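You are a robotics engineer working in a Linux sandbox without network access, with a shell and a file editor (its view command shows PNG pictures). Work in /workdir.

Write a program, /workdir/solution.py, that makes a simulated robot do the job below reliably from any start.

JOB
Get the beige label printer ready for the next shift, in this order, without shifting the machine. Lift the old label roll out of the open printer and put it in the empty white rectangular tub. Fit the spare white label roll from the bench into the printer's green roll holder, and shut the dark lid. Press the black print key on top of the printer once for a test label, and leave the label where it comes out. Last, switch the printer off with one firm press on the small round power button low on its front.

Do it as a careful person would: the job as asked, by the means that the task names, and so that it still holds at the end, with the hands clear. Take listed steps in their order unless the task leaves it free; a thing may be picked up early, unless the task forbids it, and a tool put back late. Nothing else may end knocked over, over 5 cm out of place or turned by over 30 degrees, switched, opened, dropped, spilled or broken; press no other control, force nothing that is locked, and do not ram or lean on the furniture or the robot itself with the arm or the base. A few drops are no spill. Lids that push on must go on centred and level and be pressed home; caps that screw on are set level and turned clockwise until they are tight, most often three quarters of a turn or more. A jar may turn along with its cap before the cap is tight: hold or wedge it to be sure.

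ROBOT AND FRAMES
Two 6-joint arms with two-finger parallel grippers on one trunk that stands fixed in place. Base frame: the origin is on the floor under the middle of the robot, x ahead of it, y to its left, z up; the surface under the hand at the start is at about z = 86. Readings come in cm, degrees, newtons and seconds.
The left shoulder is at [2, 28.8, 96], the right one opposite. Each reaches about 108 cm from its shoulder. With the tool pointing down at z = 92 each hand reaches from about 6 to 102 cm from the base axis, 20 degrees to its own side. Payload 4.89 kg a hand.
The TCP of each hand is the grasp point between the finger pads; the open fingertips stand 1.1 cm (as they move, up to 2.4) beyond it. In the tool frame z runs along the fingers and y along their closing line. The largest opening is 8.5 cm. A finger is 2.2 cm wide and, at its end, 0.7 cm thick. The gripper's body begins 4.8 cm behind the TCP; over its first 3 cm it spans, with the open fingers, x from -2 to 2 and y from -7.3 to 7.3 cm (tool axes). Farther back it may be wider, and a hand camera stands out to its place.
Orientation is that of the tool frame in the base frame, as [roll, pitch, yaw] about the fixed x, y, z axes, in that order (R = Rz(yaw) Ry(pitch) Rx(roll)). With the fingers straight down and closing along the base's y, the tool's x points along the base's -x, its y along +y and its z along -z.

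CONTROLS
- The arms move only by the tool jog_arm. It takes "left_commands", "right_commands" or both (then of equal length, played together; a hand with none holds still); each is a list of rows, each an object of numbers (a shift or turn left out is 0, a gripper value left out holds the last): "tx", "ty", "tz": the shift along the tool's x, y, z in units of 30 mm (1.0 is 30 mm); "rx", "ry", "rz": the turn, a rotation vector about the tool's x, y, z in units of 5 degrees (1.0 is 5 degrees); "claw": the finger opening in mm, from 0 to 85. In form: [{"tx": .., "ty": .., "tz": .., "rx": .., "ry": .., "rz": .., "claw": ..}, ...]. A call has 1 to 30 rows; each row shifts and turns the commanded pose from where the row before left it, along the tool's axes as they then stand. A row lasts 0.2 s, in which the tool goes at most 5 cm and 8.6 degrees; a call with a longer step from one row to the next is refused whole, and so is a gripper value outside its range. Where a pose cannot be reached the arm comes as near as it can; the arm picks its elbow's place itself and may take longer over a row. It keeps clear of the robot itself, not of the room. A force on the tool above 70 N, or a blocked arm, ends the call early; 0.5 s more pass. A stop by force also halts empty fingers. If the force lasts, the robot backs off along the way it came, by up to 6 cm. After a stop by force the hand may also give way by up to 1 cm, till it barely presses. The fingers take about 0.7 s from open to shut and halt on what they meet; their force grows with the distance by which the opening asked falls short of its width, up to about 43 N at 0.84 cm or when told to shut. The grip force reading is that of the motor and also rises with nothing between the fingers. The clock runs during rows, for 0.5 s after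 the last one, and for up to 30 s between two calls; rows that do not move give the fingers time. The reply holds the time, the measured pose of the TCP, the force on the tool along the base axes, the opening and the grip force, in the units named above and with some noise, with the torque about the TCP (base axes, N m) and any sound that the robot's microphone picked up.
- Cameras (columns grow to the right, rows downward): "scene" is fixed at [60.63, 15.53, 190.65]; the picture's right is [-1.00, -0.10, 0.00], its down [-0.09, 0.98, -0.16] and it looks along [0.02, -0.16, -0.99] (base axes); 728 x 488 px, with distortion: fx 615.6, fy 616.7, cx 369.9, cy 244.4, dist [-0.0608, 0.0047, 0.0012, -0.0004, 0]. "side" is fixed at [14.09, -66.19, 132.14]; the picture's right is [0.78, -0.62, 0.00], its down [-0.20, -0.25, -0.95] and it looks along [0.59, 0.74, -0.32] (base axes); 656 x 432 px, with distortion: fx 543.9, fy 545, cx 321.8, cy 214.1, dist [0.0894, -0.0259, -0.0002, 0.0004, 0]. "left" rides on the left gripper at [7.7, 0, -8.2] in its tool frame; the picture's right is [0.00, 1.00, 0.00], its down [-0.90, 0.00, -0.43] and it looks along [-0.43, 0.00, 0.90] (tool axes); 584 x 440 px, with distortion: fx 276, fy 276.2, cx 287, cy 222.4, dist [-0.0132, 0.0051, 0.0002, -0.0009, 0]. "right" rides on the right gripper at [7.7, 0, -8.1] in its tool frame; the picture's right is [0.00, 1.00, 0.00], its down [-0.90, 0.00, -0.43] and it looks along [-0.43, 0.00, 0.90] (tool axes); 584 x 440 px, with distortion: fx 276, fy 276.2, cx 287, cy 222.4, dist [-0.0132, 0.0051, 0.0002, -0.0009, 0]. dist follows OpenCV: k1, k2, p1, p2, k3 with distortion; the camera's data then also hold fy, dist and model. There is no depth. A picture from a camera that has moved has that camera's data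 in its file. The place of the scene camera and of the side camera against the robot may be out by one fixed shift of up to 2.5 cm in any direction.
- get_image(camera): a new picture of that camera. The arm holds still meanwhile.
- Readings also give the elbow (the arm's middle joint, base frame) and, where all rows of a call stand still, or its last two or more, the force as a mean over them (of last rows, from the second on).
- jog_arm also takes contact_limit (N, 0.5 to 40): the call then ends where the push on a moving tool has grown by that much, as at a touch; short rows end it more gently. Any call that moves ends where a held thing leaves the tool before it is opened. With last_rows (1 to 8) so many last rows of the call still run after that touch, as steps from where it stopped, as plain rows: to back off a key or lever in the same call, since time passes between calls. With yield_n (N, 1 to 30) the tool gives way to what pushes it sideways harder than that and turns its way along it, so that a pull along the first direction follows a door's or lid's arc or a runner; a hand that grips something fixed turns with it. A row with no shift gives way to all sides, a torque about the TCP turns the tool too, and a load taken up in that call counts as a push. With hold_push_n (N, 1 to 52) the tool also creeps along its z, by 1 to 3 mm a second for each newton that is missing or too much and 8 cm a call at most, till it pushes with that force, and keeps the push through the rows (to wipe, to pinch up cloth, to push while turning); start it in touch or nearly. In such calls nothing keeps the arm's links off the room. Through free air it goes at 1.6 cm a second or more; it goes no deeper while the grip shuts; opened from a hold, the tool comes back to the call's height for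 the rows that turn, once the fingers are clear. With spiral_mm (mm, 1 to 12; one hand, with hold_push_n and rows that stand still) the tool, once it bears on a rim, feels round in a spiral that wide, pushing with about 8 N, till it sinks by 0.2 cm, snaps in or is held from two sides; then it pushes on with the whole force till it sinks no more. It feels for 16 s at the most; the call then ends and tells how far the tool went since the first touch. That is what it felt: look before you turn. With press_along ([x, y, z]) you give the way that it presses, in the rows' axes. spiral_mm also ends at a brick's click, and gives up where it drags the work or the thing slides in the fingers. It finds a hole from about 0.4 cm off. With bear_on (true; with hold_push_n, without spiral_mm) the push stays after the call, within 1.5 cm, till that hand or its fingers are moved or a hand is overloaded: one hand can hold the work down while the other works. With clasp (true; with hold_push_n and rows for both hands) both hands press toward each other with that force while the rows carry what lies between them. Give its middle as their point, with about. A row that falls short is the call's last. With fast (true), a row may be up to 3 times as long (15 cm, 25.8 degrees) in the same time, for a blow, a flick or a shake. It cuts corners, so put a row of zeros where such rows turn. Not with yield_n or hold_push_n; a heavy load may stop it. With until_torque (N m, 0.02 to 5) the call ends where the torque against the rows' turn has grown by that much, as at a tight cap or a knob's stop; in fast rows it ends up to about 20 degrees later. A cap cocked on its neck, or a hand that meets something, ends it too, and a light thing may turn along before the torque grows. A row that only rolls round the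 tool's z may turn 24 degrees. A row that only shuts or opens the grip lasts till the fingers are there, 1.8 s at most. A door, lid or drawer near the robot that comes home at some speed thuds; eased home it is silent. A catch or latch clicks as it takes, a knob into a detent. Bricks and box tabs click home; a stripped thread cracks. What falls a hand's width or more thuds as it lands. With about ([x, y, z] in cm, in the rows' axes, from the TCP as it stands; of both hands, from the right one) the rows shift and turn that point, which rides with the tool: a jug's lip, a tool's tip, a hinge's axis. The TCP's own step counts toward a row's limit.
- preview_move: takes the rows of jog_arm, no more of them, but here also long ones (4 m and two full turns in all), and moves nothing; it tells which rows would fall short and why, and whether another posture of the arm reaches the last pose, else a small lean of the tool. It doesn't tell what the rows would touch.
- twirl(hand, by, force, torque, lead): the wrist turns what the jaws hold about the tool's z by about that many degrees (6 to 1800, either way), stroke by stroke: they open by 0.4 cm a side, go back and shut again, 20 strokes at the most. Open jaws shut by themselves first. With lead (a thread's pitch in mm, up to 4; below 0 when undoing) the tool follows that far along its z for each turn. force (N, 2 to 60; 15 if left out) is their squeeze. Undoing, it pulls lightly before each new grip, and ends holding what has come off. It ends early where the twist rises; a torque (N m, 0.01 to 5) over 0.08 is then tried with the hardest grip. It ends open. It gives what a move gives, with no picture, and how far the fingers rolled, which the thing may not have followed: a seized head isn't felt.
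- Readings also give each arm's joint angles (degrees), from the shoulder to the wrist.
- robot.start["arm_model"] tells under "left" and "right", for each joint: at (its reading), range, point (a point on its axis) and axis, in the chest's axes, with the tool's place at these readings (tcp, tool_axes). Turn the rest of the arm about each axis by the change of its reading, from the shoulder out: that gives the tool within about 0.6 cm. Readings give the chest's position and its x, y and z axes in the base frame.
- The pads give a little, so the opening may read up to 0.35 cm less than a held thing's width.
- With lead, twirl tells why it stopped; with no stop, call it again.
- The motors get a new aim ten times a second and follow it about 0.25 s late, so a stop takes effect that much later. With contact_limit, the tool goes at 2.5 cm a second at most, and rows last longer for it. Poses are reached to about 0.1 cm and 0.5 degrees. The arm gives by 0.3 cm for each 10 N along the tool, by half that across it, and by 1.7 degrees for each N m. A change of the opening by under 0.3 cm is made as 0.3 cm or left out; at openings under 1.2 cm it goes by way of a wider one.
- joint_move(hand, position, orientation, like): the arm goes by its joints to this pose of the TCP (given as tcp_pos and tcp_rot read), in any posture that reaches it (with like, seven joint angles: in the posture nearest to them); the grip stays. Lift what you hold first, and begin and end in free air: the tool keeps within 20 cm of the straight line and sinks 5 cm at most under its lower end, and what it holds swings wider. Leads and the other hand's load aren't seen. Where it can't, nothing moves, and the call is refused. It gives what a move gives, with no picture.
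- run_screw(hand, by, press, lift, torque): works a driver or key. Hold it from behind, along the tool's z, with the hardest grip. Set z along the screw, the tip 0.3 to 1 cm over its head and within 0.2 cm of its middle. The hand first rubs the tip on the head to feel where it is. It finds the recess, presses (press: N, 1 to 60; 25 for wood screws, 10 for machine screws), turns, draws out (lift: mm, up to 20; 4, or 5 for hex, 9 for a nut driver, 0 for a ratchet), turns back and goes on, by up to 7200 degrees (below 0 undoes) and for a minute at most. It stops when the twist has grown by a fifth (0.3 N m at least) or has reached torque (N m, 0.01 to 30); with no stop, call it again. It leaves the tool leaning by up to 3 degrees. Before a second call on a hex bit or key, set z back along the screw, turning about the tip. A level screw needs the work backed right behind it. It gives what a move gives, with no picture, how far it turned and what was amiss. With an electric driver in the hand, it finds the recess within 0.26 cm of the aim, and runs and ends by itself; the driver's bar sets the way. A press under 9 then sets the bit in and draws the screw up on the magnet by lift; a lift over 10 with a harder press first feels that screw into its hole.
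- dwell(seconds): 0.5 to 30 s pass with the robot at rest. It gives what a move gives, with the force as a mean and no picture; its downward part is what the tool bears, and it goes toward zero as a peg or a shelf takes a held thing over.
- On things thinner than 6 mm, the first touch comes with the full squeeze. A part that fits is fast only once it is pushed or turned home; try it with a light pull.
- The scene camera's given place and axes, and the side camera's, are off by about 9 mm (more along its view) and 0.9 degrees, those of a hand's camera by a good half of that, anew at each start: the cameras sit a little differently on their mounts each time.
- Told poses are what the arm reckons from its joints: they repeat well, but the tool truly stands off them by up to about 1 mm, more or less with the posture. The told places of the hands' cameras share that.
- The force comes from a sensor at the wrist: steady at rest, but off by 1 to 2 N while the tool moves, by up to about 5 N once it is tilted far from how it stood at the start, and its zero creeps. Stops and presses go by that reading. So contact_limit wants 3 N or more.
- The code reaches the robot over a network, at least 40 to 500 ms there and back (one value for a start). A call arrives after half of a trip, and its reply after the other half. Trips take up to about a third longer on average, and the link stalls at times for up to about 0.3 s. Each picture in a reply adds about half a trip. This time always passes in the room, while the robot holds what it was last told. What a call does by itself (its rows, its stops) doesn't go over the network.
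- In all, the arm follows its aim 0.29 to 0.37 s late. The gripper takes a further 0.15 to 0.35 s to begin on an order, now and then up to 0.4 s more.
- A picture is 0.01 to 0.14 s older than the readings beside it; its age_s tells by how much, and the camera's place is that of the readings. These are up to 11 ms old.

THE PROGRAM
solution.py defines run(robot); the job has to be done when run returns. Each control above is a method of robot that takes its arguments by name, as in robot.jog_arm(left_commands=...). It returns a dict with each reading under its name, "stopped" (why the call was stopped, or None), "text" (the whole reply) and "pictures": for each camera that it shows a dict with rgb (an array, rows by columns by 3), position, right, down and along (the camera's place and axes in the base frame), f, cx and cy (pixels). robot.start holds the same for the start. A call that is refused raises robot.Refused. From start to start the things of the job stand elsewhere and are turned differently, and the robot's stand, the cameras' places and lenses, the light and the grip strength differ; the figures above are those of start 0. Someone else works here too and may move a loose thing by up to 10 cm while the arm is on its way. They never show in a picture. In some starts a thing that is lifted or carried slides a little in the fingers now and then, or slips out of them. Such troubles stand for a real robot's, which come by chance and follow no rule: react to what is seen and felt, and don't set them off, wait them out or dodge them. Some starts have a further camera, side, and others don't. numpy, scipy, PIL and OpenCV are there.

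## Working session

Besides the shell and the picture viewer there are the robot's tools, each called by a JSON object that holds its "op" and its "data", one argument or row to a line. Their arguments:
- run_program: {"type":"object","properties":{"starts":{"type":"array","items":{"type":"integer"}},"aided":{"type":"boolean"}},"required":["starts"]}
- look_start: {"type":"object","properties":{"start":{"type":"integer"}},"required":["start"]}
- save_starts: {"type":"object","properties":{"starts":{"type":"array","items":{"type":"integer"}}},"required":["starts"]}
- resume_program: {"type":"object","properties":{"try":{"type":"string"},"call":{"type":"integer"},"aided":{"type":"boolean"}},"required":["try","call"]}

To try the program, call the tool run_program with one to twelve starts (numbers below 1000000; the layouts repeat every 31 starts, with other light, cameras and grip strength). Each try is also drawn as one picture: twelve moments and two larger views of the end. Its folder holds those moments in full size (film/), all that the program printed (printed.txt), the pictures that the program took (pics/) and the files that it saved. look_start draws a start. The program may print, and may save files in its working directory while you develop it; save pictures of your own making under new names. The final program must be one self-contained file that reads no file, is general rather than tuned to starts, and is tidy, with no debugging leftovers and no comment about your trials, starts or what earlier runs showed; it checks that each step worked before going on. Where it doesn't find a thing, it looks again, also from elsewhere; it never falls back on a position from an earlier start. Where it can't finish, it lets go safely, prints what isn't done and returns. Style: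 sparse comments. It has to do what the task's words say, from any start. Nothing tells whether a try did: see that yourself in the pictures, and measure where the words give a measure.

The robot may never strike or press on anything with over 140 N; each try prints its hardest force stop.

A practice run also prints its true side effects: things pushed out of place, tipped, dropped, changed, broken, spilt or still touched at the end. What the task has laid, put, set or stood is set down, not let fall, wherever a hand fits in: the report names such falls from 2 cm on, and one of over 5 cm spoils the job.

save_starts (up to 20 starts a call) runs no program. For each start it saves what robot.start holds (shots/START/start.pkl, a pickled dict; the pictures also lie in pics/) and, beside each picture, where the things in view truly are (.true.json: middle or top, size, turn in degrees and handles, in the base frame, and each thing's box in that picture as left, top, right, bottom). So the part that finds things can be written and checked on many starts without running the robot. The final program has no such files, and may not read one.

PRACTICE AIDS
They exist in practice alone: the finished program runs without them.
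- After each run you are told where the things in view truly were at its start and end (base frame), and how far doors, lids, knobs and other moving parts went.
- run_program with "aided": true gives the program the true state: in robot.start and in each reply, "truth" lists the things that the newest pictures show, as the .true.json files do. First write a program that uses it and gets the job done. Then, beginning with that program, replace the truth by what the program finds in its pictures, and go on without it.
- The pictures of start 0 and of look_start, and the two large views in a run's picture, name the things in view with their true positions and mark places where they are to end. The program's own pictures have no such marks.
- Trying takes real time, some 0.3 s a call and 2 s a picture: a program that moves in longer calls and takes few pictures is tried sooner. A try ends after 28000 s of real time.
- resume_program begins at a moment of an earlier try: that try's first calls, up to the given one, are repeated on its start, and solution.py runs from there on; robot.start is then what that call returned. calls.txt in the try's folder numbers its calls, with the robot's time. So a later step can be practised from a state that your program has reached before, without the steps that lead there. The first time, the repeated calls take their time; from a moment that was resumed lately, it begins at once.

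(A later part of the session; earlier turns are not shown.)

```bash
cd /workdir && ls && wc -l src/*.py dev/*.py && cat src/a_head.py src/b_vision.py
```

```text
__pycache__
dev
pics
runs
shots
solution.py
src
start0
view
   73 src/a_head.py
  348 src/b_vision.py
  132 src/c_arms.py
  262 src/d_job.py
   75 src/z_debug.py
   55 dev/cal0.py
   12 dev/common.py
   14 dev/ev1.py
   18 dev/kin.py
   28 dev/lib.py
   10 dev/mont.py
   49 dev/motion.py
   17 dev/t1.py
   21 dev/t10.py
    7 dev/t11.py
   20 dev/t12.py
   12 dev/t2.py
   15 dev/t3.py
   12 dev/t4.py
   35 dev/t5.py
   28 dev/t6.py
   23 dev/t7.py
   27 dev/t8.py
    8 dev/t9.py
 1301 total
"""Change a label printer's roll, shut its lid, print a test label and switch it off.

Lengths are in cm, angles in degrees, forces in N. The printer's frame lies on the bench
under the middle of the roll holder, with x toward the back of the machine and z up.
"""
import itertools
from collections import namedtuple

import cv2
import numpy as np
from numpy.linalg import norm
from scipy.ndimage import map_coordinates
from scipy.optimize import least_squares, minimize
from scipy.spatial.transform import Rotation

NOMINAL_BENCH_Z = 86.0
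TRAVEL_HEIGHT, HOVER, OPENING = 17.5, 5.5, 7.6
HINT_SCORE, PRINTER_SCORE, TUB_SCORE, ROLL_SCORE, HELD_SCORE = 0.02, 0.25, 0.15, 0.2, 9

ROLL_RADIUS, ROLL_WIDTH, LABEL_WIDTH = 3.6, 6.2, 5.8
TUB_HALF, TUB_HEIGHT, TUB_FLOOR = (5.0, 6.5), 4.0, 0.3

BODY_CENTRE, BODY_HALF = np.array([-1.7, 0.0, 0.0]), (9.6, 6.5)
HOLDER = np.array([0.0, 0.0, 4.4])
PRINT_KEY = np.array([-9.2, -4.0, 8.85])
POWER_KEY = np.array([-11.25, -4.0, 2.5])
DISPLAY = np.array([-9.2, 3.9, 8.6])
SHELF = np.array([-12.3, 0.0, 5.3])
HINGE = np.array([8.0, 0.0, 9.0])
LID_LENGTH, LID_THICKNESS = 15.2, 1.2

CAMERA = np.array([7.7, 0.0, -8.2])
CAMERA_AXES = Rotation.from_euler("zy", [90, -25.5], degrees=True).as_matrix()
UP = np.array([0.0, 0.0, 1.0])

Found = namedtuple("Found", "pose score")


class Trouble(Exception):
    """A step did not work."""


def turn(axes, degrees):
    return Rotation.from_euler(axes, degrees, degrees=True).as_matrix()


def wrap(angle, period):
    return (angle + period / 2) % period - period / 2


def apart(first, second):
    return norm(first[:2] - second[:2])


def place(pose, points):
    """Points of a thing at pose (x, y, z, yaw, ...) in the base frame."""
    return np.asarray(points, float) @ turn("z", pose[3]).T + pose[:3]


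def local(pose, point):
    return (point[:3] - pose[:3]) @ turn("z", pose[3])


def rectangle(centre, half_x, half_y):
    corners = np.array([(-1, -1, 0), (1, -1, 0), (1, 1, 0), (-1, 1, 0)])
    return np.asarray(centre) + corners * (half_x, half_y, 0)


def circle(centre, radius, count=24):
    angles = np.linspace(0, 2 * np.pi, count, endpoint=False)
    return np.asarray(centre) + radius * np.c_[np.cos(angles), np.sin(angles), np.zeros(count)]


# ---------------------------------------------------------------- pictures

class Camera:
    """A picture's geometry. `fix` shifts and turns the told mount along its own axes."""

    def __init__(self, picture, fix=None):
        self.origin = np.array(picture["position"], float)
        axes = np.array([picture["right"], picture["down"], picture["along"]], float).T
        self.axes = Rotation.from_matrix(axes).as_matrix()
        if fix is not None:
            self.origin = self.origin + self.axes @ fix[:3]
            self.axes = self.axes @ Rotation.from_rotvec(fix[3:6], degrees=True).as_matrix()
        self.focal = np.array([picture["f"], picture.get("fy", picture["f"])], float)
        self.centre = np.array([picture["cx"], picture["cy"]], float)
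        self.dist = np.array(picture.get("dist", np.zeros(5)), float)

    def _distort(self, xy):
        k1, k2, p1, p2, k3 = self.dist
        x, y = xy[..., 0], xy[..., 1]
        r = np.minimum(x * x + y * y, 4.0)
        gain = 1 + r * (k1 + r * (k2 + r * k3))
        return np.stack([x * gain + 2 * p1 * x * y + p2 * (r + 2 * x * x),
                         y * gain + 2 * p2 * x * y + p1 * (r + 2 * y * y)], -1)

    def project(self, points):
        rays = (np.asarray(points, float) - self.origin) @ self.axes
        xy = rays[..., :2] / np.maximum(rays[..., 2:], 0.01)
        return self._distort(np.clip(xy, -3, 3)) * self.focal + self.centre

    def on_plane(self, pixels, z):
        seen = (np.asarray(pixels, float) - self.centre) / self.focal
        xy = seen
        for _ in range(4):
            xy = xy + seen - self._distort(xy)
        rays = np.c_[xy, np.ones(len(xy))] @ self.axes.T
        return self.origin + rays * ((z - self.origin[2]) / rays[:, 2:])

    def scale(self, point):
        """Pixels to the cm at a point."""
        return self.focal[0] / max((point - self.origin) @ self.axes[:, 2], 3.0)


def colour_terms(rgb):
    red, green, blue = np.log(cv2.GaussianBlur(rgb.astype(np.float32), (0, 0), 0.7) + 8).transpose(2, 0, 1)
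    return red, green, blue, red - blue, green - (red + blue) / 2


def bench_colour(rgb):
    """Warmth and green tinge of the wooden bench, which take out a camera's colour cast."""
    _, green, _, warmth, tinge = colour_terms(rgb)
    wood = (warmth > np.percentile(warmth, 80) - 0.17) & (green > np.median(green) - 0.4)
    return np.median(warmth[wood]), np.median(tinge[wood])


class View(Camera):
    """A picture with its colour maps and a mask of the pixels that show the room."""

    def __init__(self, picture, wood, fix=None):
        super().__init__(picture, fix)
        self.rgb = picture["rgb"]
        red, green, blue, warmth, tinge = colour_terms(self.rgb)
        lit = np.clip((green - np.percentile(green, 75) + 1.3) / 0.4, 0, 1)
        white = np.clip(1.25 - np.abs(warmth - wood[0] + 0.42) / 0.3, 0, 1) * lit
        self.maps = {"white": white,
                     "paper": (white + blue / 0.7) / 2,
                     "yellow": np.clip((tinge - wood[1] - 0.02) / 0.09, 0, 1) * lit,
                     "dark": -red / 1.2,
                     "dim": -np.exp(red) / 255,
                     "cyan": np.clip(green - red - 0.15, 0, 0.5) * 2}
        self.free = np.ones(white.shape, np.uint8)
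        self._blurred = {}

    def hide(self, points):
        hull = cv2.convexHull(self.project(points).round().astype(np.int32))
        cv2.fillConvexPoly(self.free, hull, 0)

    def shows(self, pixels):
        return map_coordinates(self.free, [pixels[..., 1], pixels[..., 0]], order=0) > 0

    def read(self, name, pixels, blur=0.0):
        key = name, round(blur * 2) / 2
        if key not in self._blurred:
            self._blurred[key] = cv2.GaussianBlur(self.maps[name], (0, 0), key[1]) if key[1] else self.maps[name]
        return map_coordinates(self._blurred[key], [pixels[..., 1], pixels[..., 0]], order=1, mode="nearest")

    def patch(self, name, pose, centre, half_x, half_y, pitch=0.1):
        """A level rectangle of a thing, seen square on."""
        x, y = np.meshgrid(np.arange(-half_x, half_x, pitch), np.arange(-half_y, half_y, pitch), indexing="ij")
        return self.read(name, self.project(place(pose, np.stack([x, y, 0 * x], -1) + centre)))


# ---------------------------------------------------------------- outlines of the things
# An outline is a list of (colour map, pixels, outward normals); the map is high on the inner side.

def border(name, pixels, count):
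    hull = cv2.convexHull(pixels.astype(np.float32))[:, 0].astype(float)
    sides = np.roll(hull, -1, axis=0) - hull
    lengths = norm(sides, axis=1) + 1e-9
    ends = np.cumsum(lengths)
    along = (np.arange(count) + 0.5) / count * ends[-1]
    i = np.searchsorted(ends, along)
    tangents = sides[i] / lengths[i, None]
    points = hull[i] + tangents * (along - ends[i] + lengths[i])[:, None]
    return name, points, np.c_[tangents[:, 1], -tangents[:, 0]]


def curve(name, pixels, inside):
    tangents = np.gradient(pixels, axis=0)
    normals = np.c_[tangents[:, 1], -tangents[:, 0]] / (norm(tangents, axis=1)[:, None] + 1e-9)
    return name, pixels, normals * np.sign(np.sum(normals * (pixels - inside)))


def printer_outline(view, pose):
    shelf = border("dark", view.project(place(pose, rectangle(SHELF, 1.2, 3.75))), 24)
    return [border("dark", view.project(place(pose, circle(PRINT_KEY - 0.15 * UP, 1.11))), 32),
            border("dark", view.project(place(pose, rectangle(DISPLAY, 0.8, 2.1))), 48), shelf]


def tub_outline(view, pose):
    corners = np.r_[rectangle(TUB_HEIGHT * UP, *TUB_HALF), rectangle(0 * UP, *TUB_HALF)]
    return [border("white", view.project(place(pose, corners)), 120)]


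def roll_axis(pose):
    """Pose is (x, y, z, yaw, lean): at no yaw and lean the axis is y, at a lean of 90 it is upright."""
    return turn("xz", [pose[4], pose[3]])[:, 1]


def roll_points(pose, along, angles, toward=UP):
    axis = roll_axis(pose)
    first = toward - (toward @ axis) * axis + 1e-6 * turn("z", pose[3])[:, 0]
    first /= norm(first)
    ring = np.outer(np.cos(angles), first) + np.outer(np.sin(angles), np.cross(axis, first))
    return pose[:3] + np.multiply.outer(along, axis) + ROLL_RADIUS * ring


def roll_outline(view, pose):
    axis, eye = roll_axis(pose), view.origin - pose[:3]
    offset = eye @ axis
    distance = norm(eye - offset * axis)
    edges, half = [], LABEL_WIDTH / 2
    if distance > 1.5 * ROLL_RADIUS:
        limit = np.arccos(ROLL_RADIUS / distance)
        middle = view.project(roll_points(pose, 0.0, [0.0], eye))
        for side in (-1, 1):
            arc = roll_points(pose, side * half, np.linspace(-0.8, 0.8, 24) * limit, eye)
            line = roll_points(pose, np.linspace(-0.9, 0.9, 18) * half, [side * limit], eye)
            edges += [curve("paper", view.project(arc), middle), curve("paper", view.project(line), middle)]
    if abs(offset) - half > 0.45 * norm(eye):
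        face = roll_points(pose, np.sign(offset) * ROLL_WIDTH / 2, np.linspace(0, 2 * np.pi, 24), eye)
        edges.append(border("yellow", view.project(face), 48))
    return edges


def contrasts(view, outline, pose, reach):
    """For each edge, the contrast across it at its samples; nan where the picture does not show them."""
    span = max(reach * view.scale(pose[:3]), 1.0)
    result = []
    for name, pixels, normals in outline(view, pose):
        across = pixels + np.multiply.outer([-span, span], normals)
        inner, outer = view.read(name, across, (span - 1) / 2)
        result.append(np.where(view.shows(across).all(0), np.minimum(inner - outer, 1.0), np.nan))
    return result


def fit(view, outline, pose, steps, reaches=(0.8, 0.35, 0.12)):
    """Slides an outline onto the picture along the rows of `steps` (changes of pose worth about 1 cm)."""
    pose, steps = np.array(pose, float), np.asarray(steps, float)

    def cost(x, start, reach):
        values = np.concatenate(contrasts(view, outline, start + x @ steps, reach) + [[np.nan]])
        shown = np.isfinite(values)
        return -values[shown].sum() / max(shown.sum(), 0.35 * len(values))

    for reach in reaches:
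        simplex = np.r_[np.zeros((1, len(steps))), reach * np.eye(len(steps))]
        best = minimize(cost, simplex[0], (pose, reach), "Nelder-Mead",
                        options={"initial_simplex": simplex, "xatol": reach / 12, "fatol": 1.0})
        pose = pose + best.x @ steps
    return Found(pose, -best.fun)


def share_shown(view, outline, pose):
    return np.isfinite(np.concatenate(contrasts(view, outline, pose, 0.3) + [[np.nan]])).mean()


def plan_peaks(view, name, z, patterns, count, fill=1):
    """Best places (x, y, yaw) of patterns of weighted rectangles in a plan of the bench at height z."""
    pitch = 0.3
    x, y = np.meshgrid(np.arange(30, 115, pitch), np.arange(-70, 60, pitch), indexing="ij")
    pixels = view.project(np.stack([x, y, np.full_like(x, z)], -1))
    shown = view.shows(pixels)
    plan = view.read(name, pixels).astype(np.float32)
    plan[~shown] = np.median(plan[shown]) if shown.any() else 0
    plan = cv2.morphologyEx(plan, cv2.MORPH_CLOSE, np.ones((fill, fill), np.uint8))
    best, yaws = np.full(plan.shape, -np.inf, np.float32), np.zeros(plan.shape)
    u, v = np.mgrid[-36:37, -36:37] * pitch
    for yaw, parts in patterns:
        c, s = np.cos(np.radians(yaw)), np.sin(np.radians(yaw))
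        kernel = np.zeros(u.shape, np.float32)
        for weight, (mid_x, mid_y), (half_x, half_y) in parts:
            part = (np.abs(c * u + s * v - mid_x) < half_x) & (np.abs(c * v - s * u - mid_y) < half_y)
            kernel += weight * part / part.sum()
        response = cv2.filter2D(plan, -1, kernel)
        yaws[response > best] = yaw
        best = np.maximum(best, response)
    peaks = (best == cv2.dilate(best, np.ones((13, 13), np.uint8))) & shown
    order = np.argsort(-best[peaks])[:count]
    return np.c_[x[peaks], y[peaks], yaws[peaks]][order]


# ---------------------------------------------------------------- finding the things

def on_bench(yaw_step):
    return np.diag([1.0, 1.0, 0.0, yaw_step])[[0, 1, 3]]


def ranked(found):
    return sorted(found, key=lambda f: -f.score)


def fit_printer(view, pose):
    steps = on_bench(10.0)
    steps[2, :2] = np.radians(10.0) * turn("z", pose[3])[:2, 1] * -DISPLAY[0]
    pose = fit(view, printer_outline, pose, steps, (0.45, 0.25, 0.1)).pose
    key, display, shelf = contrasts(view, printer_outline, pose, 0.15)
    if not np.isfinite(np.r_[key, display]).all():
        return Found(pose, 0.0)
    second = np.nanmax([np.percentile(key, 35), np.percentile(shelf, 35)])
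    return Found(pose, min(np.percentile(display, 35), second))


def find_printer(view, bench_z):
    key, display, panel = (0, -4), (0, 3.9), (0, 0)
    parts = [(1, key, (0.8, 0.8)), (-0.7, key, (1.8, 1.9)), (1.5, display, (0.8, 2.1)),
             (-1.3, display, (1.6, 2.5)), (-0.5, panel, (1.6, 1.5))]
    patterns = [(yaw, parts) for yaw in range(-60, 61, 6)]
    peaks = [peak for fill in (1, 5) for peak in plan_peaks(view, "dark", bench_z + DISPLAY[2], patterns, 6, fill)]
    parts = [(1, display, (0.6, 1.8)), (-1, display, (2.0, 2.6))]
    peaks += list(plan_peaks(view, "cyan", bench_z + DISPLAY[2], [(yaw, parts) for yaw, _ in patterns], 3))
    return ranked(fit_printer(view, np.r_[place(np.array([x, y, bench_z, yaw]), [-DISPLAY[0], 0, 0]), yaw])
                  for x, y, yaw in peaks)


def fit_tub(view, pose):
    pose = fit(view, tub_outline, pose, on_bench(9.0), (0.5, 0.2)).pose
    rim = contrasts(view, tub_outline, pose, 0.3)[0]
    return Found(pose, np.nanpercentile(rim, 20) if np.isfinite(rim).mean() > 0.6 else 0.0)


def find_tub(view, bench_z):
    parts = [(2, (0, 0), TUB_HALF), (-2, (0, 0), np.add(TUB_HALF, 2.2))]
    patterns = [(yaw, parts) for yaw in range(0, 180, 12)]
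    found = []
    for x, y, yaw in plan_peaks(view, "white", bench_z + TUB_HEIGHT * 0.6, patterns, 6):
        starts = [fit(view, tub_outline, [x, y, bench_z, yaw + extra], on_bench(9.0), (1.2,))
                  for extra in (0, 45, 90, 135)]
        found.append(fit_tub(view, ranked(starts)[0].pose))
    return ranked(found)


ROLL_ON_BENCH = np.c_[on_bench(15.0), np.zeros(3)]
ROLL_FREE = np.diag([1.0, 1.0, 1.5, 15.0, 15.0])


def fit_roll(view, pose, steps=ROLL_ON_BENCH, reaches=(0.4, 0.12)):
    found = fit(view, roll_outline, pose, steps, reaches)
    return found if share_shown(view, roll_outline, found.pose) > 0.5 else Found(found.pose, 0.0)


def find_rolls(view, bench_z):
    patterns = [(0, [(2, (0, 0), (2.6, 2.6)), (-2, (0, 0), (5.0, 5.0))])]
    found = []
    for name, z, lean, yaws in (("white", ROLL_RADIUS, 0, range(0, 180, 30)), ("yellow", ROLL_WIDTH / 2, 90, [0])):
        for x, y, _ in plan_peaks(view, name, bench_z + z + 2, patterns, 7 if lean == 0 else 3):
            starts = [fit(view, roll_outline, [x, y, bench_z + z, yaw, lean], ROLL_ON_BENCH, (1.0,)) for yaw in yaws]
            found.append(fit_roll(view, ranked(starts)[0].pose))
    return ranked(found)


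# ---------------------------------------------------------------- the hand cameras' mounting error

def bench_matches(pictures, bench_z):
    """For pairs of pictures, the pixels that show the same specks of the bench."""
    sift = cv2.SIFT_create(1500, contrastThreshold=0.015)
    features = []
    for picture in pictures:
        grey = cv2.cvtColor(picture["rgb"][:int(picture["cy"]) + 15], cv2.COLOR_RGB2GRAY)
        points, descriptors = sift.detectAndCompute(grey, None)
        if len(points) > 20:
            features.append((picture, np.array([p.pt for p in points]) - 0.25, descriptors))
    pairs = []
    for (a, a_points, a_marks), (b, b_points, b_marks) in itertools.combinations(features, 2):
        matches = [m for m, other in cv2.BFMatcher().knnMatch(a_marks, b_marks, k=2) if m.distance < 0.8 * other.distance]
        in_a, in_b = a_points[[m.queryIdx for m in matches]], b_points[[m.trainIdx for m in matches]]
        near = np.flatnonzero(norm(Camera(a).on_plane(in_a, bench_z) - Camera(b).on_plane(in_b, bench_z), axis=1) < 4)
        if len(near) >= 12:
            keep = near[::max(1, len(near) // 120)]
            pairs.append((a, in_a[keep], b, in_b[keep]))
    return pairs


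def finger_outline(view, pose, axes, width):
    tip, gap = 1.1, width / 2
    lines = [((1.1, gap + 0.55, tip - 0.1), (1.1, gap + 0.15, tip - 0.1)),
             ((0.8, gap, tip), (-0.8, gap, tip)), ((-1.1, gap, tip - 0.4), (-1.1, gap, tip - 3.0))]
    return [curve("dim", view.project(pose[:3] + np.linspace(*line, 12) * (1, side, 1) @ axes.T),
                  view.project(pose[:3] + axes @ (0.3, side * (gap + 0.6), 0.0)))
            for line in lines for side in (-1, 1)]


def tool_pose(picture):
    """The tool's position and axes when a hand camera took a picture."""
    camera = Camera(picture)
    axes = camera.axes @ CAMERA_AXES.T
    return camera.origin - axes @ CAMERA, axes


def calibrate(pictures, bench_z, width):
    """A hand camera's `fix` followed by the bench's height, or None.

    The open fingers, close to the lens, give its shift; the bench's grain in several views gives the rest.
    """
    pairs = bench_matches(pictures, bench_z)
    if len(pairs) < len(pictures):
        return None

    def misses(values, fix, free):
        fix = fix.copy()
        fix[free] = values
        return np.concatenate([(Camera(b, fix).project(Camera(a, fix).on_plane(in_a, fix[6])) - in_b).ravel()
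                               for a, in_a, b, in_b in pairs])

    fix, free = np.r_[np.zeros(6), bench_z], list(range(7))
    for tolerance in (5.0, 1.5, 0.6):
        fix = least_squares(misses, fix, loss="cauchy", f_scale=tolerance, args=(fix, free)).x
    position, axes = tool_pose(pictures[0])
    brightest, free = dict(pictures[0], rgb=np.max([picture["rgb"] for picture in pictures], axis=0)), [3, 4, 5, 6]
    for reaches in ((0.5, 0.2, 0.08), (0.15, 0.06), (0.05,)):
        view = View(brightest, (0, 0), fix)
        steps = view.axes.T * [[1], [1], [2]]
        seen = fit(view, lambda v, pose: finger_outline(v, pose, axes, width), position, steps, reaches).pose
        fix[:3] -= (seen - position) @ view.axes
        solution = least_squares(misses, fix[free], loss="cauchy", f_scale=0.6, args=(fix, free))
        fix[free] = solution.x
    return fix if np.median(np.abs(solution.fun)) < 1.2 else None
```

```bash
cd /workdir && cat src/c_arms.py src/d_job.py src/z_debug.py
```

```text
# ---------------------------------------------------------------- the arms
# A tool pose is a pair (position, axes); a path is a list of tool poses.

def tool(yaw=0.0, tilt=0.0, roll=0.0):
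    """Axes of a tool whose fingers lean by `tilt` from straight down toward the heading `yaw`."""
    return turn("yz", [-tilt, yaw]) @ np.diag([-1.0, 1.0, -1.0]) @ turn("z", roll)


def fingertip(width):
    """How far the fingertips stand beyond the TCP at an opening."""
    return np.interp(width, (0, 3, 6.2, 7.6, 8.5), (2.4, 2.3, 1.85, 1.45, 1.1))


def touching(point, direction, axes):
    """The TCP at which shut fingers that move along `direction` first touch a point."""
    corners = rectangle((0, 0, fingertip(0)), 1.1, 0.7) @ axes.T
    lead = corners @ direction
    return point - corners[lead > lead.max() - 0.02].mean(0)


def viewpoint(point, axes, distance):
    """The tool pose whose camera has a point above the fingers in its picture."""
    return point[:3] - axes @ (CAMERA + distance * np.array([-0.2, 0.0, 0.98])), axes


def rows_along(start, path, step, spin_step=8.0):
    rows = []
    for (first, axes), (last, last_axes) in zip([start, *path], path):
        spin = Rotation.from_matrix(axes.T @ last_axes).as_rotvec(degrees=True)
        count = int(np.ceil(max(norm(last - first) / step, norm(spin) / spin_step) - 1e-6))
        for i in range(count):
            now = axes @ Rotation.from_rotvec(spin * i / count, degrees=True).as_matrix()
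            values = np.r_[now.T @ (last - first) / 3, spin / 5] / count
            rows.append(dict(zip(("tx", "ty", "tz", "rx", "ry", "rz"), values.tolist())))
    return rows


STILL = {"tx": 0.0}


class Hand:
    """One arm with its gripper and camera. `load` is the middle of a held roll in the tool frame."""

    def __init__(self, robot, name, readings):
        self.robot, self.name, self.readings = robot, name, readings
        self.shoulder = np.array(robot.start["arm_model"][name]["point"][0])
        self.fix = self.wood = self.load = None

    @property
    def pose(self):
        return np.array(self.readings[self.name + "_tcp_pos"]), turn("xyz", self.readings[self.name + "_tcp_rot"])

    @property
    def width(self):
        return self.readings[self.name + "_gripper_width"]

    def nearest_yaw(self, point, yaw, period):
        heading = np.degrees(np.arctan2(*(point[:2] - self.shoulder[:2])[::-1]))
        return heading + wrap(yaw - heading, period)

    def reaches(self, *path):
        rows = rows_along(self.pose, path, 60.0, 90.0) or [STILL]
        return "fall short" not in self.robot.preview_move(**{self.name + "_commands": rows})["text"]

    def play(self, rows, **options):
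        for i in range(0, len(rows), 30):
            reply = self.robot.jog_arm(**{self.name + "_commands": rows[i:i + 30]}, **options)
            self.readings.update(reply)
            if self.load is not None and (self.width < ROLL_WIDTH - 0.7 or "left the tool" in str(reply["stopped"])):
                self.load = None
                raise Trouble("the roll slipped out of the fingers")
            if reply["stopped"]:
                break
        return reply

    def move(self, *path, step=3.0, **options):
        """Follows a path through free air."""
        for _ in range(2):
            stopped = self.play(rows_along(self.pose, path, step) + [STILL], **options)["stopped"]
            miss = norm(self.pose[0] - path[-1][0])
            if stopped or miss > 1.5:
                raise Trouble(f"the {self.name} hand did not get there ({stopped or 'out of reach'})")
            if miss < 0.12:
                return
            path = path[-1:]

    def shift(self, offset, **options):
        self.move((self.pose[0] + offset, self.pose[1]), **options)

    def feel(self, position, step, limit):
        """Moves toward a position and tells whether a touch ended the move."""
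        rows = rows_along(self.pose, [(position, self.pose[1])], step)
        return bool(self.play(rows + [STILL], contact_limit=limit)["stopped"])

    def grip(self, width):
        self.load = None
        self.play([{"claw": 10.0 * width}])
        self.play([STILL])

    def picture(self):
        return self.robot.get_image(camera=self.name)["pictures"][self.name]

    def look(self):
        view = View(self.picture(), self.wood, self.fix)
        position, axes = self.pose
        tip, gap = fingertip(self.width), self.width / 2
        finger = np.r_[rectangle((0, gap + 0.6, tip), 1.2, 0.45), rectangle((0, gap + 0.9, tip - 4), 1.2, 0.7)]
        link = np.r_[rectangle((0, gap + 1.2, tip - 3.8), 1.5, 1.0), rectangle((0, 4.6, -6), 2.0, 3.2)]
        for part, side in itertools.product((finger, link, rectangle((0, 3, -6), 3, 5)), (-1, 1)):
            view.hide(position + part * (1, side, 1) @ axes.T)
        return view

    def held_roll(self):
        position, axes = self.pose
        return np.r_[position + axes @ self.load, np.degrees(np.arctan2(-axes[0, 1], axes[1, 1])), 0.0]

    def look_past_load(self):
        """A view with the held roll blanked out; the roll is measured anew, as it may have slid."""
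        view = self.look()
        if self.load is not None:
            position, axes = self.pose
            steps = np.c_[axes.T[[0, 2]], np.zeros((2, 2))]
            found = fit(view, roll_outline, self.held_roll(), steps, (0.5, 0.2, 0.08))
            if found.score > HELD_SCORE:
                self.load = (found.pose[:3] - position) @ axes
            angles = np.linspace(0, 2 * np.pi, 24)
            roll = self.held_roll()
            rims = np.concatenate([roll_points(roll, side * ROLL_WIDTH / 2, angles) for side in (-1, 1)])
            view.hide(roll[:3] + 1.04 * (rims - roll[:3]))
        return view


# ---------------------------------------------------------------- the job

def roll_in_fingers(tilt):
    """Where a roll lies in the tool frame when the fingertips stay clear of the holder's side plates."""
    height = 1.45 + 1.1 * np.sin(np.radians(tilt))
    return np.array([0.0, 0.0, fingertip(ROLL_WIDTH)]) - height * UP @ tool(0, tilt)


class Job:
    def __init__(self, robot):
        self.robot, self.readings = robot, dict(robot.start)
        self.left, self.right = (Hand(robot, name, self.readings) for name in ("left", "right"))
        self.bench_z = NOMINAL_BENCH_Z
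        self.printer = self.tub = self.spare = None

    # ---- getting about

    def way_up(self, position):
        """From a place up to travelling height and then out in front of the open lid."""
        above = np.r_[position[:2], max(position[2], self.bench_z + TRAVEL_HEIGHT)]
        if self.printer is None:
            return [above]
        behind, back = max(local(self.printer, above)[0] + 5.0, 0.0), turn("z", self.printer[3])[:, 0]
        return [above - min(behind, 3.0) * back, above - behind * back]

    def travel(self, hand, position, axes):
        start, start_axes = hand.pose
        path = [(p, start_axes) for p in self.way_up(start)] + [(p, axes) for p in self.way_up(position)[::-1]]
        hand.move(*path, (position, axes), step=3.5 if hand.load is None else 2.0)

    def park(self, hand):
        position = np.array([40.0, hand.shoulder[1], self.bench_z + 30])
        if norm(hand.pose[0] - position) > 1:
            self.travel(hand, position, tool())

    def take_up(self, hand):
        self.park(self.right if hand is self.left else self.left)
        return hand

    def hand_beside(self, pose):
        return self.left if local(self.printer, pose)[1] > 0 else self.right

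    # ---- looking

    def calibrate_cameras(self):
        hands = self.left, self.right
        for x in (56.0, 50.0, 62.0):
            pictures = {hand: [] for hand in hands}
            for yaw, tilt, aside in ((0, -10, 0), (40, 8, -7), (0, 32, -9), (0, 32, 9), (-40, 8, 7)):
                poses = [viewpoint(np.array([x, y + aside, self.bench_z]), tool(yaw, tilt), 30) for y in (14, -22)]
                rows = [rows_along(hand.pose, [pose], 3.5) for hand, pose in zip(hands, poses)]
                left, right = (part + [STILL] * (max(map(len, rows)) + 2 - len(part)) for part in rows)
                self.readings.update(self.robot.jog_arm(left_commands=left[:30], right_commands=right[:30]))
                for hand in hands:
                    pictures[hand].append(hand.picture())
            for hand in hands:
                hand.wood = np.median([bench_colour(p["rgb"][:int(p["cy"])]) for p in pictures[hand]], axis=0)
                if hand.fix is None:
                    hand.fix = calibrate(pictures[hand], self.bench_z, hand.width)
            if all(hand.fix is not None for hand in hands):
                self.bench_z = np.mean([hand.fix[6] for hand in hands])
                return
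        raise Trouble("the hand cameras could not be calibrated")

    def look_at(self, hand, point, distance, yaw=0.0):
        for tilt in (5, 18, 30, 42):
            position, axes = viewpoint(point, tool(yaw, tilt), distance)
            position[2] = max(position[2], self.bench_z + TRAVEL_HEIGHT)
            if hand.reaches((position, axes)):
                self.travel(hand, position, axes)
                return hand.look_past_load()
        return None

    def hints(self, finder, pictures):
        found = [f for name in ("scene", "side") if name in pictures
                 for f in finder(View(pictures[name], bench_colour(pictures[name]["rgb"])))[:2]]
        return [f.pose for f in found if f.score > HINT_SCORE]

    def places_to_look(self, finder, guess):
        yield from self.hints(finder, self.robot.start["pictures"]) if guess is None else [guess]
        self.park(self.left)
        self.park(self.right)
        yield from self.hints(finder, self.robot.get_image(camera="scene")["pictures"])
        for x, y in itertools.product((55, 78), (28, 5, -18, -40)):
            yield np.array([x, y, self.bench_z])

    def seek(self, name, finder, least_score, guess, look):
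        """A thing's pose from close by: at the guess, where the fixed cameras suggest, or anywhere on the bench."""
        for spot in self.places_to_look(finder, guess):
            for _ in range(3):
                view = look(spot)
                found = [f for f in finder(view) if f.score > least_score] if view else []
                if not found:
                    break
                if apart(found[0].pose, spot) < 4:
                    return found[0].pose, view
                spot = found[0].pose
        raise Trouble(f"the {name} is not to be seen")

    def seek_printer(self, hand):
        def look(spot):
            pose = np.r_[spot[:2], self.bench_z, spot[3] if len(spot) > 3 else 0.0]
            return self.look_at(hand, place(pose, (-6.5, 0, 8.6)), 20, pose[3])

        self.printer, view = self.seek("printer", lambda v: find_printer(v, self.bench_z), PRINTER_SCORE,
                                       self.printer, look)
        return view

    def off_printer(self, found):
        return [f for f in found if (np.abs(local(self.printer, f.pose) - BODY_CENTRE)[:2] > np.add(BODY_HALF, 2)).any()]

    def seek_tub(self, hand):
        def look(spot):
            return self.look_at(hand, np.r_[spot[:2] + (3.0 * (hand.load is not None), 0), self.bench_z + 2], 26)

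        self.tub, view = self.seek("tub", lambda v: self.off_printer(find_tub(v, self.bench_z)), TUB_SCORE,
                                   self.tub, look)
        return view

    def seek_roll(self, hand, guess, other):
        def finder(view):
            return [f for f in self.off_printer(find_rolls(view, self.bench_z)) if apart(f.pose, other) > 6]

        def look(spot):
            return self.look_at(hand, np.r_[spot[:2], self.bench_z + ROLL_RADIUS], 23)

        return self.seek("roll", finder, ROLL_SCORE, guess, look)[0]

    def roll_in_holder(self, view):
        seat = np.r_[place(self.printer, HOLDER), self.printer[3], 0.0]
        return fit_roll(view, seat, ROLL_FREE, (0.3, 0.1))

    # ---- handling a roll

    def first_reached(self, hand, centre, yaw, tilts, load=None):
        for tilt in tilts:
            axes = tool(yaw, tilt)
            position = centre - axes @ (roll_in_fingers(tilt) if load is None else load)
            if hand.reaches((position, axes), (position + HOVER * UP, axes), (self.way_up(position)[0], axes)):
                return tilt
        raise Trouble(f"the {hand.name} hand cannot reach")

    def pick(self, hand, roll, yaw, tilts):
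        tilt = self.first_reached(hand, roll[:3], yaw, tilts)
        axes, load = tool(yaw, tilt), roll_in_fingers(tilt)
        hand.grip(OPENING)
        self.travel(hand, roll[:3] - axes @ load + 4 * UP, axes)
        seen = fit_roll(hand.look(), roll)
        if seen.score < 0.1 or apart(seen.pose, roll) > 1.2:
            raise Trouble("the roll is not where it was")
        if hand.feel(roll[:3] - axes @ load, 0.5, 6):
            raise Trouble("the fingers met something")
        hand.grip(0)
        if abs(hand.width - ROLL_WIDTH) > 0.45:
            raise Trouble("the fingers did not close on the roll's faces")
        hand.load = load
        hand.shift(HOVER * UP, step=0.5, contact_limit=8)

    def set_down(self, hand, centre):
        axes = hand.pose[1]
        position = centre - axes @ hand.load
        hand.move((position + HOVER * UP, axes))
        if not hand.feel(position + 0.7 * UP, 0.4, 6):
            hand.feel(position - 0.8 * UP, 0.1, 4)
        if hand.pose[0][2] > position[2] + 1.5:
            hand.move((position + HOVER * UP, axes), step=1.0)
            raise Trouble("the roll met something on its way down")
        hand.grip(OPENING)
        hand.shift(HOVER * UP, step=1.0)

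    def hover_over(self, hand, centre, yaw, tilts):
        axes = tool(yaw, self.first_reached(hand, centre, yaw, tilts, hand.load))
        self.travel(hand, centre - axes @ hand.load + HOVER * UP, axes)
        return hand.look_past_load()

    # ---- the steps

    def survey(self):
        self.calibrate_cameras()
        self.seek_printer(self.take_up(self.left))

    def remove_old_roll(self):
        hand = self.take_up(self.right)
        self.seek_tub(hand)
        view = self.seek_printer(hand)
        roll = self.roll_in_holder(view)
        self.pick(hand, np.r_[place(self.printer, HOLDER), self.printer[3], 0.0], self.printer[3], (10, 17, 24, 30))
        self.seek_tub(hand)
        centre = self.tub[:3] + (TUB_FLOOR + ROLL_RADIUS) * UP
        yaw = hand.nearest_yaw(centre, self.tub[3], 90)
        view = self.hover_over(hand, centre, yaw, (5, 18, 30))
        fit_tub(view, self.tub)
        self.set_down(hand, centre)
        view = self.look_at(hand, centre, 23)
        fit_roll(view, np.r_[centre, yaw, 0])

    def fit_spare_roll(self):
        hand = self.take_up(self.left)
        roll = self.seek_roll(hand, self.spare, self.tub)
        self.pick(hand, roll, hand.nearest_yaw(roll, roll[3], 180), (10, 20, 30))
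        self.seek_printer(hand)
        centre = place(self.printer, HOLDER)
        view = self.hover_over(hand, centre, self.printer[3], (10, 17, 24, 30))
        fit_printer(view, self.printer)
        self.set_down(hand, centre)
        self.roll_in_holder(self.seek_printer(hand))

    def shut_lid(self):
        hand = self.take_up(self.left)
        axes = tool(self.printer[3], 40)
        angles = np.radians(np.arange(88, 15, -4))
        along, across = np.c_[-np.cos(angles), 0 * angles, np.sin(angles)], np.c_[np.sin(angles), 0 * angles, np.cos(angles)]
        arc = place(self.printer, HINGE + LID_LENGTH * along + LID_THICKNESS * across) - axes @ (1.1, 0, 0.4)
        hand.grip(0)
        self.travel(hand, arc[0] + 4.5 * UP, axes)
        hand.move(*[(p, axes) for p in arc], step=1.2, contact_limit=12)
        shut = touching(place(self.printer, HINGE + (-13, 0, LID_THICKNESS)), -UP, axes)
        touched = hand.feel(shut + 0.6 * UP, 0.4, 8) or hand.feel(shut - 0.6 * UP, 0.1, 6)
        height = hand.pose[0][2] - shut[2]
        hand.shift(3 * UP)
        if not touched or abs(height) > 0.5:
            raise Trouble("the lid did not come down")
        self.seek_printer(hand)

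    def press(self, hand, position, direction):
        """One even stroke onto a key and off again."""
        axes = hand.pose[1]
        hand.move((position - 0.7 * direction, axes), contact_limit=6)
        stroke = rows_along(hand.pose, [(position + 0.6 * direction, axes)], 0.06)
        back = rows_along((position, axes), [(position - 1.2 * direction, axes)], 0.4)
        return hand.play(stroke + back, contact_limit=5, last_rows=len(back))

    def print_label(self):
        hand = self.take_up(self.left)
        axes = tool(self.printer[3], 12)
        position = touching(place(self.printer, PRINT_KEY), -UP, axes)
        self.travel(hand, position + 2 * UP, axes)
        self.press(hand, position, -UP)
        self.readings.update(self.robot.dwell(seconds=2))
        self.seek_printer(hand)

    def switch_off(self):
        hand = self.take_up(self.right)
        hand.grip(0)
        self.seek_printer(hand)
        frame = turn("z", self.printer[3])
        axes = tool(self.printer[3] + 45, 50, 70)
        position = touching(place(self.printer, POWER_KEY), frame[:, 0], axes)
        way = [(position + frame @ offset, axes) for offset in ((-10, -6, 12), (-5, -3, 3), (-1.2, 0, 0))]
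        self.travel(hand, *way[0])
        hand.move(*way[1:], contact_limit=6)
        self.press(hand, position, frame[:, 0])
        hand.move(*way[::-1])
        self.look_at(hand, place(self.printer, (-6.5, 0, 8.6)), 20, self.printer[3])


def run(robot):
    job = Job(robot)
    for step in (job.survey, job.remove_old_roll, job.fit_spare_roll, job.shut_lid, job.print_label, job.switch_off):
        step()
    job.park(job.left)
    job.park(job.right)


# ================= development wrapper (not part of the final file)
import pickle as _pickle, time as _time, traceback as _tb
np.set_printoptions(suppress=True, precision=2, linewidth=200)
_L = open("log.txt", "w")
_S = {"truth": [], "n": 0, "step": "", "calls": 0}
def _log(*a):
    print(*a, file=_L, flush=True)
def _tr():
    now = [f"{t['name'][-4:]} {t.get('centre', t.get('top'))} {t.get('yaw')}" for t in _S["truth"] if t["name"] in ("label roll", "label printer") or t["name"] == "sorting tub" and "top" in t]
    new = [x for x in now if x not in _S.get("old", [])]; _S["old"] = now
    return "; ".join(new)
class _Robot:
    def __init__(s, r): s._r = r; s.start = r.start; s.Refused = r.Refused
    def __getattr__(s, k):
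        f = getattr(s._r, k)
        def g(**kw):
            r = f(**kw); _S["calls"] += 1
            if "truth" in r: _S["truth"] = r["truth"]
            if k == "jog_arm":
                h = "left" if "left_commands" in kw else "right"
                o = {a: b for a, b in kw.items() if "commands" not in a}
                if o or r["stopped"] or r.get("heard") or "claw" in kw[h + "_commands"][0]:
                    _log(f"  #{_S['calls']} t{r['t']} {h} {len(kw[h+'_commands'])} {o} -> {r[h+'_tcp_pos']} F{r[h+'_ft_force']} w{r[h+'_gripper_width']} {str(r['stopped'])[:40]} {r.get('heard','')}")
            return r
        return g
_pic = Hand.picture
def _picture(self):
    p = _pic(self); _S["n"] += 1
    name = f"v{_S['n']:02d}"
    _pickle.dump(dict(pic=p, truth=_S["truth"], pose=self.pose, width=self.width, fix=self.fix, wood=self.wood, load=self.load, hand=self.name, step=_S["step"], bench=_S["job"].bench_z), open(name + ".pkl", "wb"))
    cv2.imwrite(name + ".jpg", p["rgb"][..., ::-1])
    if self.fix is not None: _log(f" {name} #{_S['calls']} {self.name} {self.pose[0]} | {_tr()}")
    return p
Hand.picture = _picture
_depth = [0]
def _wrap(owner, name, show):
    f = getattr(owner, name) if isinstance(owner, type) else owner[name]
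    def g(*a, **k):
        _depth[0] += not isinstance(owner, type)
        try: r = f(*a, **k)
        except Trouble as e:
            _log(f"   ! {name}: {e}"); raise
        finally: _depth[0] -= not isinstance(owner, type)
        if not _depth[0]:
            s = show(r, *a)
            if s is not None: _log(f"   {name}: {s}")
        return r
    if isinstance(owner, type): setattr(owner, name, g)
    else: owner[name] = g
_f = lambda f: f"{np.round(f.pose, 2)} s{f.score:.2f}"
for _n in ("find_printer", "find_tub", "find_rolls"):
    _wrap(globals(), _n, lambda r, *a: " | ".join([_f(f) for f in r[:1]] + [_f(f) for f in r[1:] if apart(f.pose, r[0].pose) > 2][:1]))
for _n in ("fit_printer", "fit_tub", "fit_roll"):
    _wrap(globals(), _n, lambda r, *a: _f(r))
_wrap(globals(), "calibrate", lambda r, *a: r)
_wrap(Hand, "look_past_load", lambda r, h: h.load)
_wrap(Job, "first_reached", lambda r, *a: r)
for _n in ("pick", "set_down", "seek", "travel"):
    _wrap(Job, _n, lambda r, *a: None)
def _step(name):
    f = getattr(Job, name)
    def g(self, *a):
        _S["step"], _S["job"] = name, self; _log("==", name, "t", self.readings["t"], "call", _S["calls"]); return f(self, *a)
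    setattr(Job, name, g)
for _n in ("survey", "remove_old_roll", "fit_spare_roll", "shut_lid", "print_label", "switch_off"): _step(_n)
_run = run
def run(robot):
    t0 = _time.time()
    try: _run(_Robot(robot))
    except Exception:
        _log(_tb.format_exc()); print(_tb.format_exc()[-90:])
        robot = _Robot(robot); robot.dwell(seconds=2); _S["job"].left.picture(); _S["job"].right.picture(); robot.get_image(camera="scene"); _log(_tr())
    _log("real time", _time.time() - t0, "cpu", _time.process_time())
```

```bash
cd /workdir && cat dev/lib.py dev/kin.py dev/build.sh dev/t11.py; ls runs; nproc; free -g
```

```text
import sys,time,pickle,glob,json,os
exec(open('/workdir/src/a_head.py').read()+open('/workdir/src/b_vision.py').read()+open('/workdir/src/c_arms.py').read()+open('/workdir/src/d_job.py').read())
np.set_printoptions(suppress=True,precision=2,linewidth=200)
class FakeHand(Hand):
    def __init__(s,d): s.d=d; s.fix,s.wood,s.load,s.name=d['fix'],d['wood'],d['load'],d['hand']
    pose=property(lambda s:s.d['pose']); width=property(lambda s:s.d['width'])
    def picture(s): return s.d['pic']
def rec(path): return pickle.load(open(path,'rb'))
def things(d,name): return [t for t in d['truth'] if t['name']==name]
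def true_rolls(d): return [np.r_[t['centre'],t['yaw']+90,0.] for t in things(d,'label roll')]
def true_printer(d):
    t=things(d,'label printer')[0]; y=t['yaw']+90
    return np.r_[place(np.r_[t['centre'][:2],86,y],[2.5,0,0]),y]
def true_tub(d):
    t=[t for t in things(d,'sorting tub')][-1]
    return np.r_[t.get('centre',t.get('top'))[:2],86,t['yaw']]
def draw(v,edges_list,scale=2,crop=None):
    im=cv2.resize(v.rgb[...,::-1],None,fx=scale,fy=scale,interpolation=cv2.INTER_CUBIC)
    for edges,col in edges_list:
        for e in edges:
            for p,ok in zip(e[1],v.shows(e[1])):
                cv2.circle(im,tuple(((p+.5)*scale-.5).round().astype(int)),1,col if ok else (0,0,0),-1)
    if crop: im=im[crop[0]*scale:crop[1]*scale,crop[2]*scale:crop[3]*scale]
    return im
def sheet(ims,cols,out='/workdir/view/m.png'):
    ims=list(ims)
    while len(ims)%cols: ims.append(np.zeros_like(ims[0]))
    cv2.imwrite(out,np.vstack([np.hstack(ims[i:i+cols]) for i in range(0,len(ims),cols)]))
import pickle
_M=pickle.load(open('/workdir/shots/0/start.pkl','rb'))['arm_model']
def fk(h,q):
    m=_M[h]; R=np.eye(3); t=np.zeros(3); pts=[]
    for i,k in enumerate((0,1,3,4,5,6)):
        p=np.array(m['point'][k]); a=np.array(m['axis'][k]); pts.append(R@p+t)
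        r=Rotation.from_rotvec(a*(q[i]-m['at'][k]),degrees=True).as_matrix()
        t=t+R@(p-r@p); R=R@r
    return R@m['tcp']+t+[0,0,96],R@np.array(m['tool_axes']).T,np.array(pts)+[0,0,96]
def ik(h,p,A,q0=None):
    m=_M[h]; idx=[0,1,3,4,5,6]; q=np.array(m['at'])[idx] if q0 is None else q0
    p0,A0,_=fk(h,q); rv=Rotation.from_matrix(A0.T@A).as_rotvec()
    for s in np.linspace(.25,1,4):
        pp=p0+s*(p-p0); AA=A0@Rotation.from_rotvec(rv*s).as_matrix()
        def res(q):
            a,B,_=fk(h,q); return np.r_[a-pp,20*Rotation.from_matrix(AA.T@B).as_rotvec()]
        r=least_squares(res,q,bounds=np.array(m['range'])[idx].T); q=r.x
    return q,norm(r.fun),fk(h,q)[2]
#!/bin/sh
cd /workdir; cat src/a_head.py src/b_vision.py src/c_arms.py src/d_job.py > solution.py
for f in "$@"; do cat src/$f.py >> solution.py; done
python3 -m py_compile solution.py && wc -l solution.py
exec(open('dev/lib.py').read())
ims=[]
for r in sys.argv[1:]:
    F=sorted(glob.glob(f'runs/{r}/v*.pkl'))
    for f in F[-5:]:
        d=rec(f); ims.append(d['pic']['rgb'][20:300,130:460,::-1])
sheet(ims,5)
003_start0
004_start0
005_start0
006_start0
007_start0
008_start0
009_start0
010_start0
011_start0
012_start0
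013_start1
013_start2
013_start3
013_start4
014_start10
014_start11
014_start12
014_start13
014_start14
014_start15
014_start16
014_start5
014_start6
014_start7
014_start8
014_start9
2
               total        used        free      shared  buff/cache   available
Mem:               3           0           3           0           0           3
Swap:              0           0           0
```

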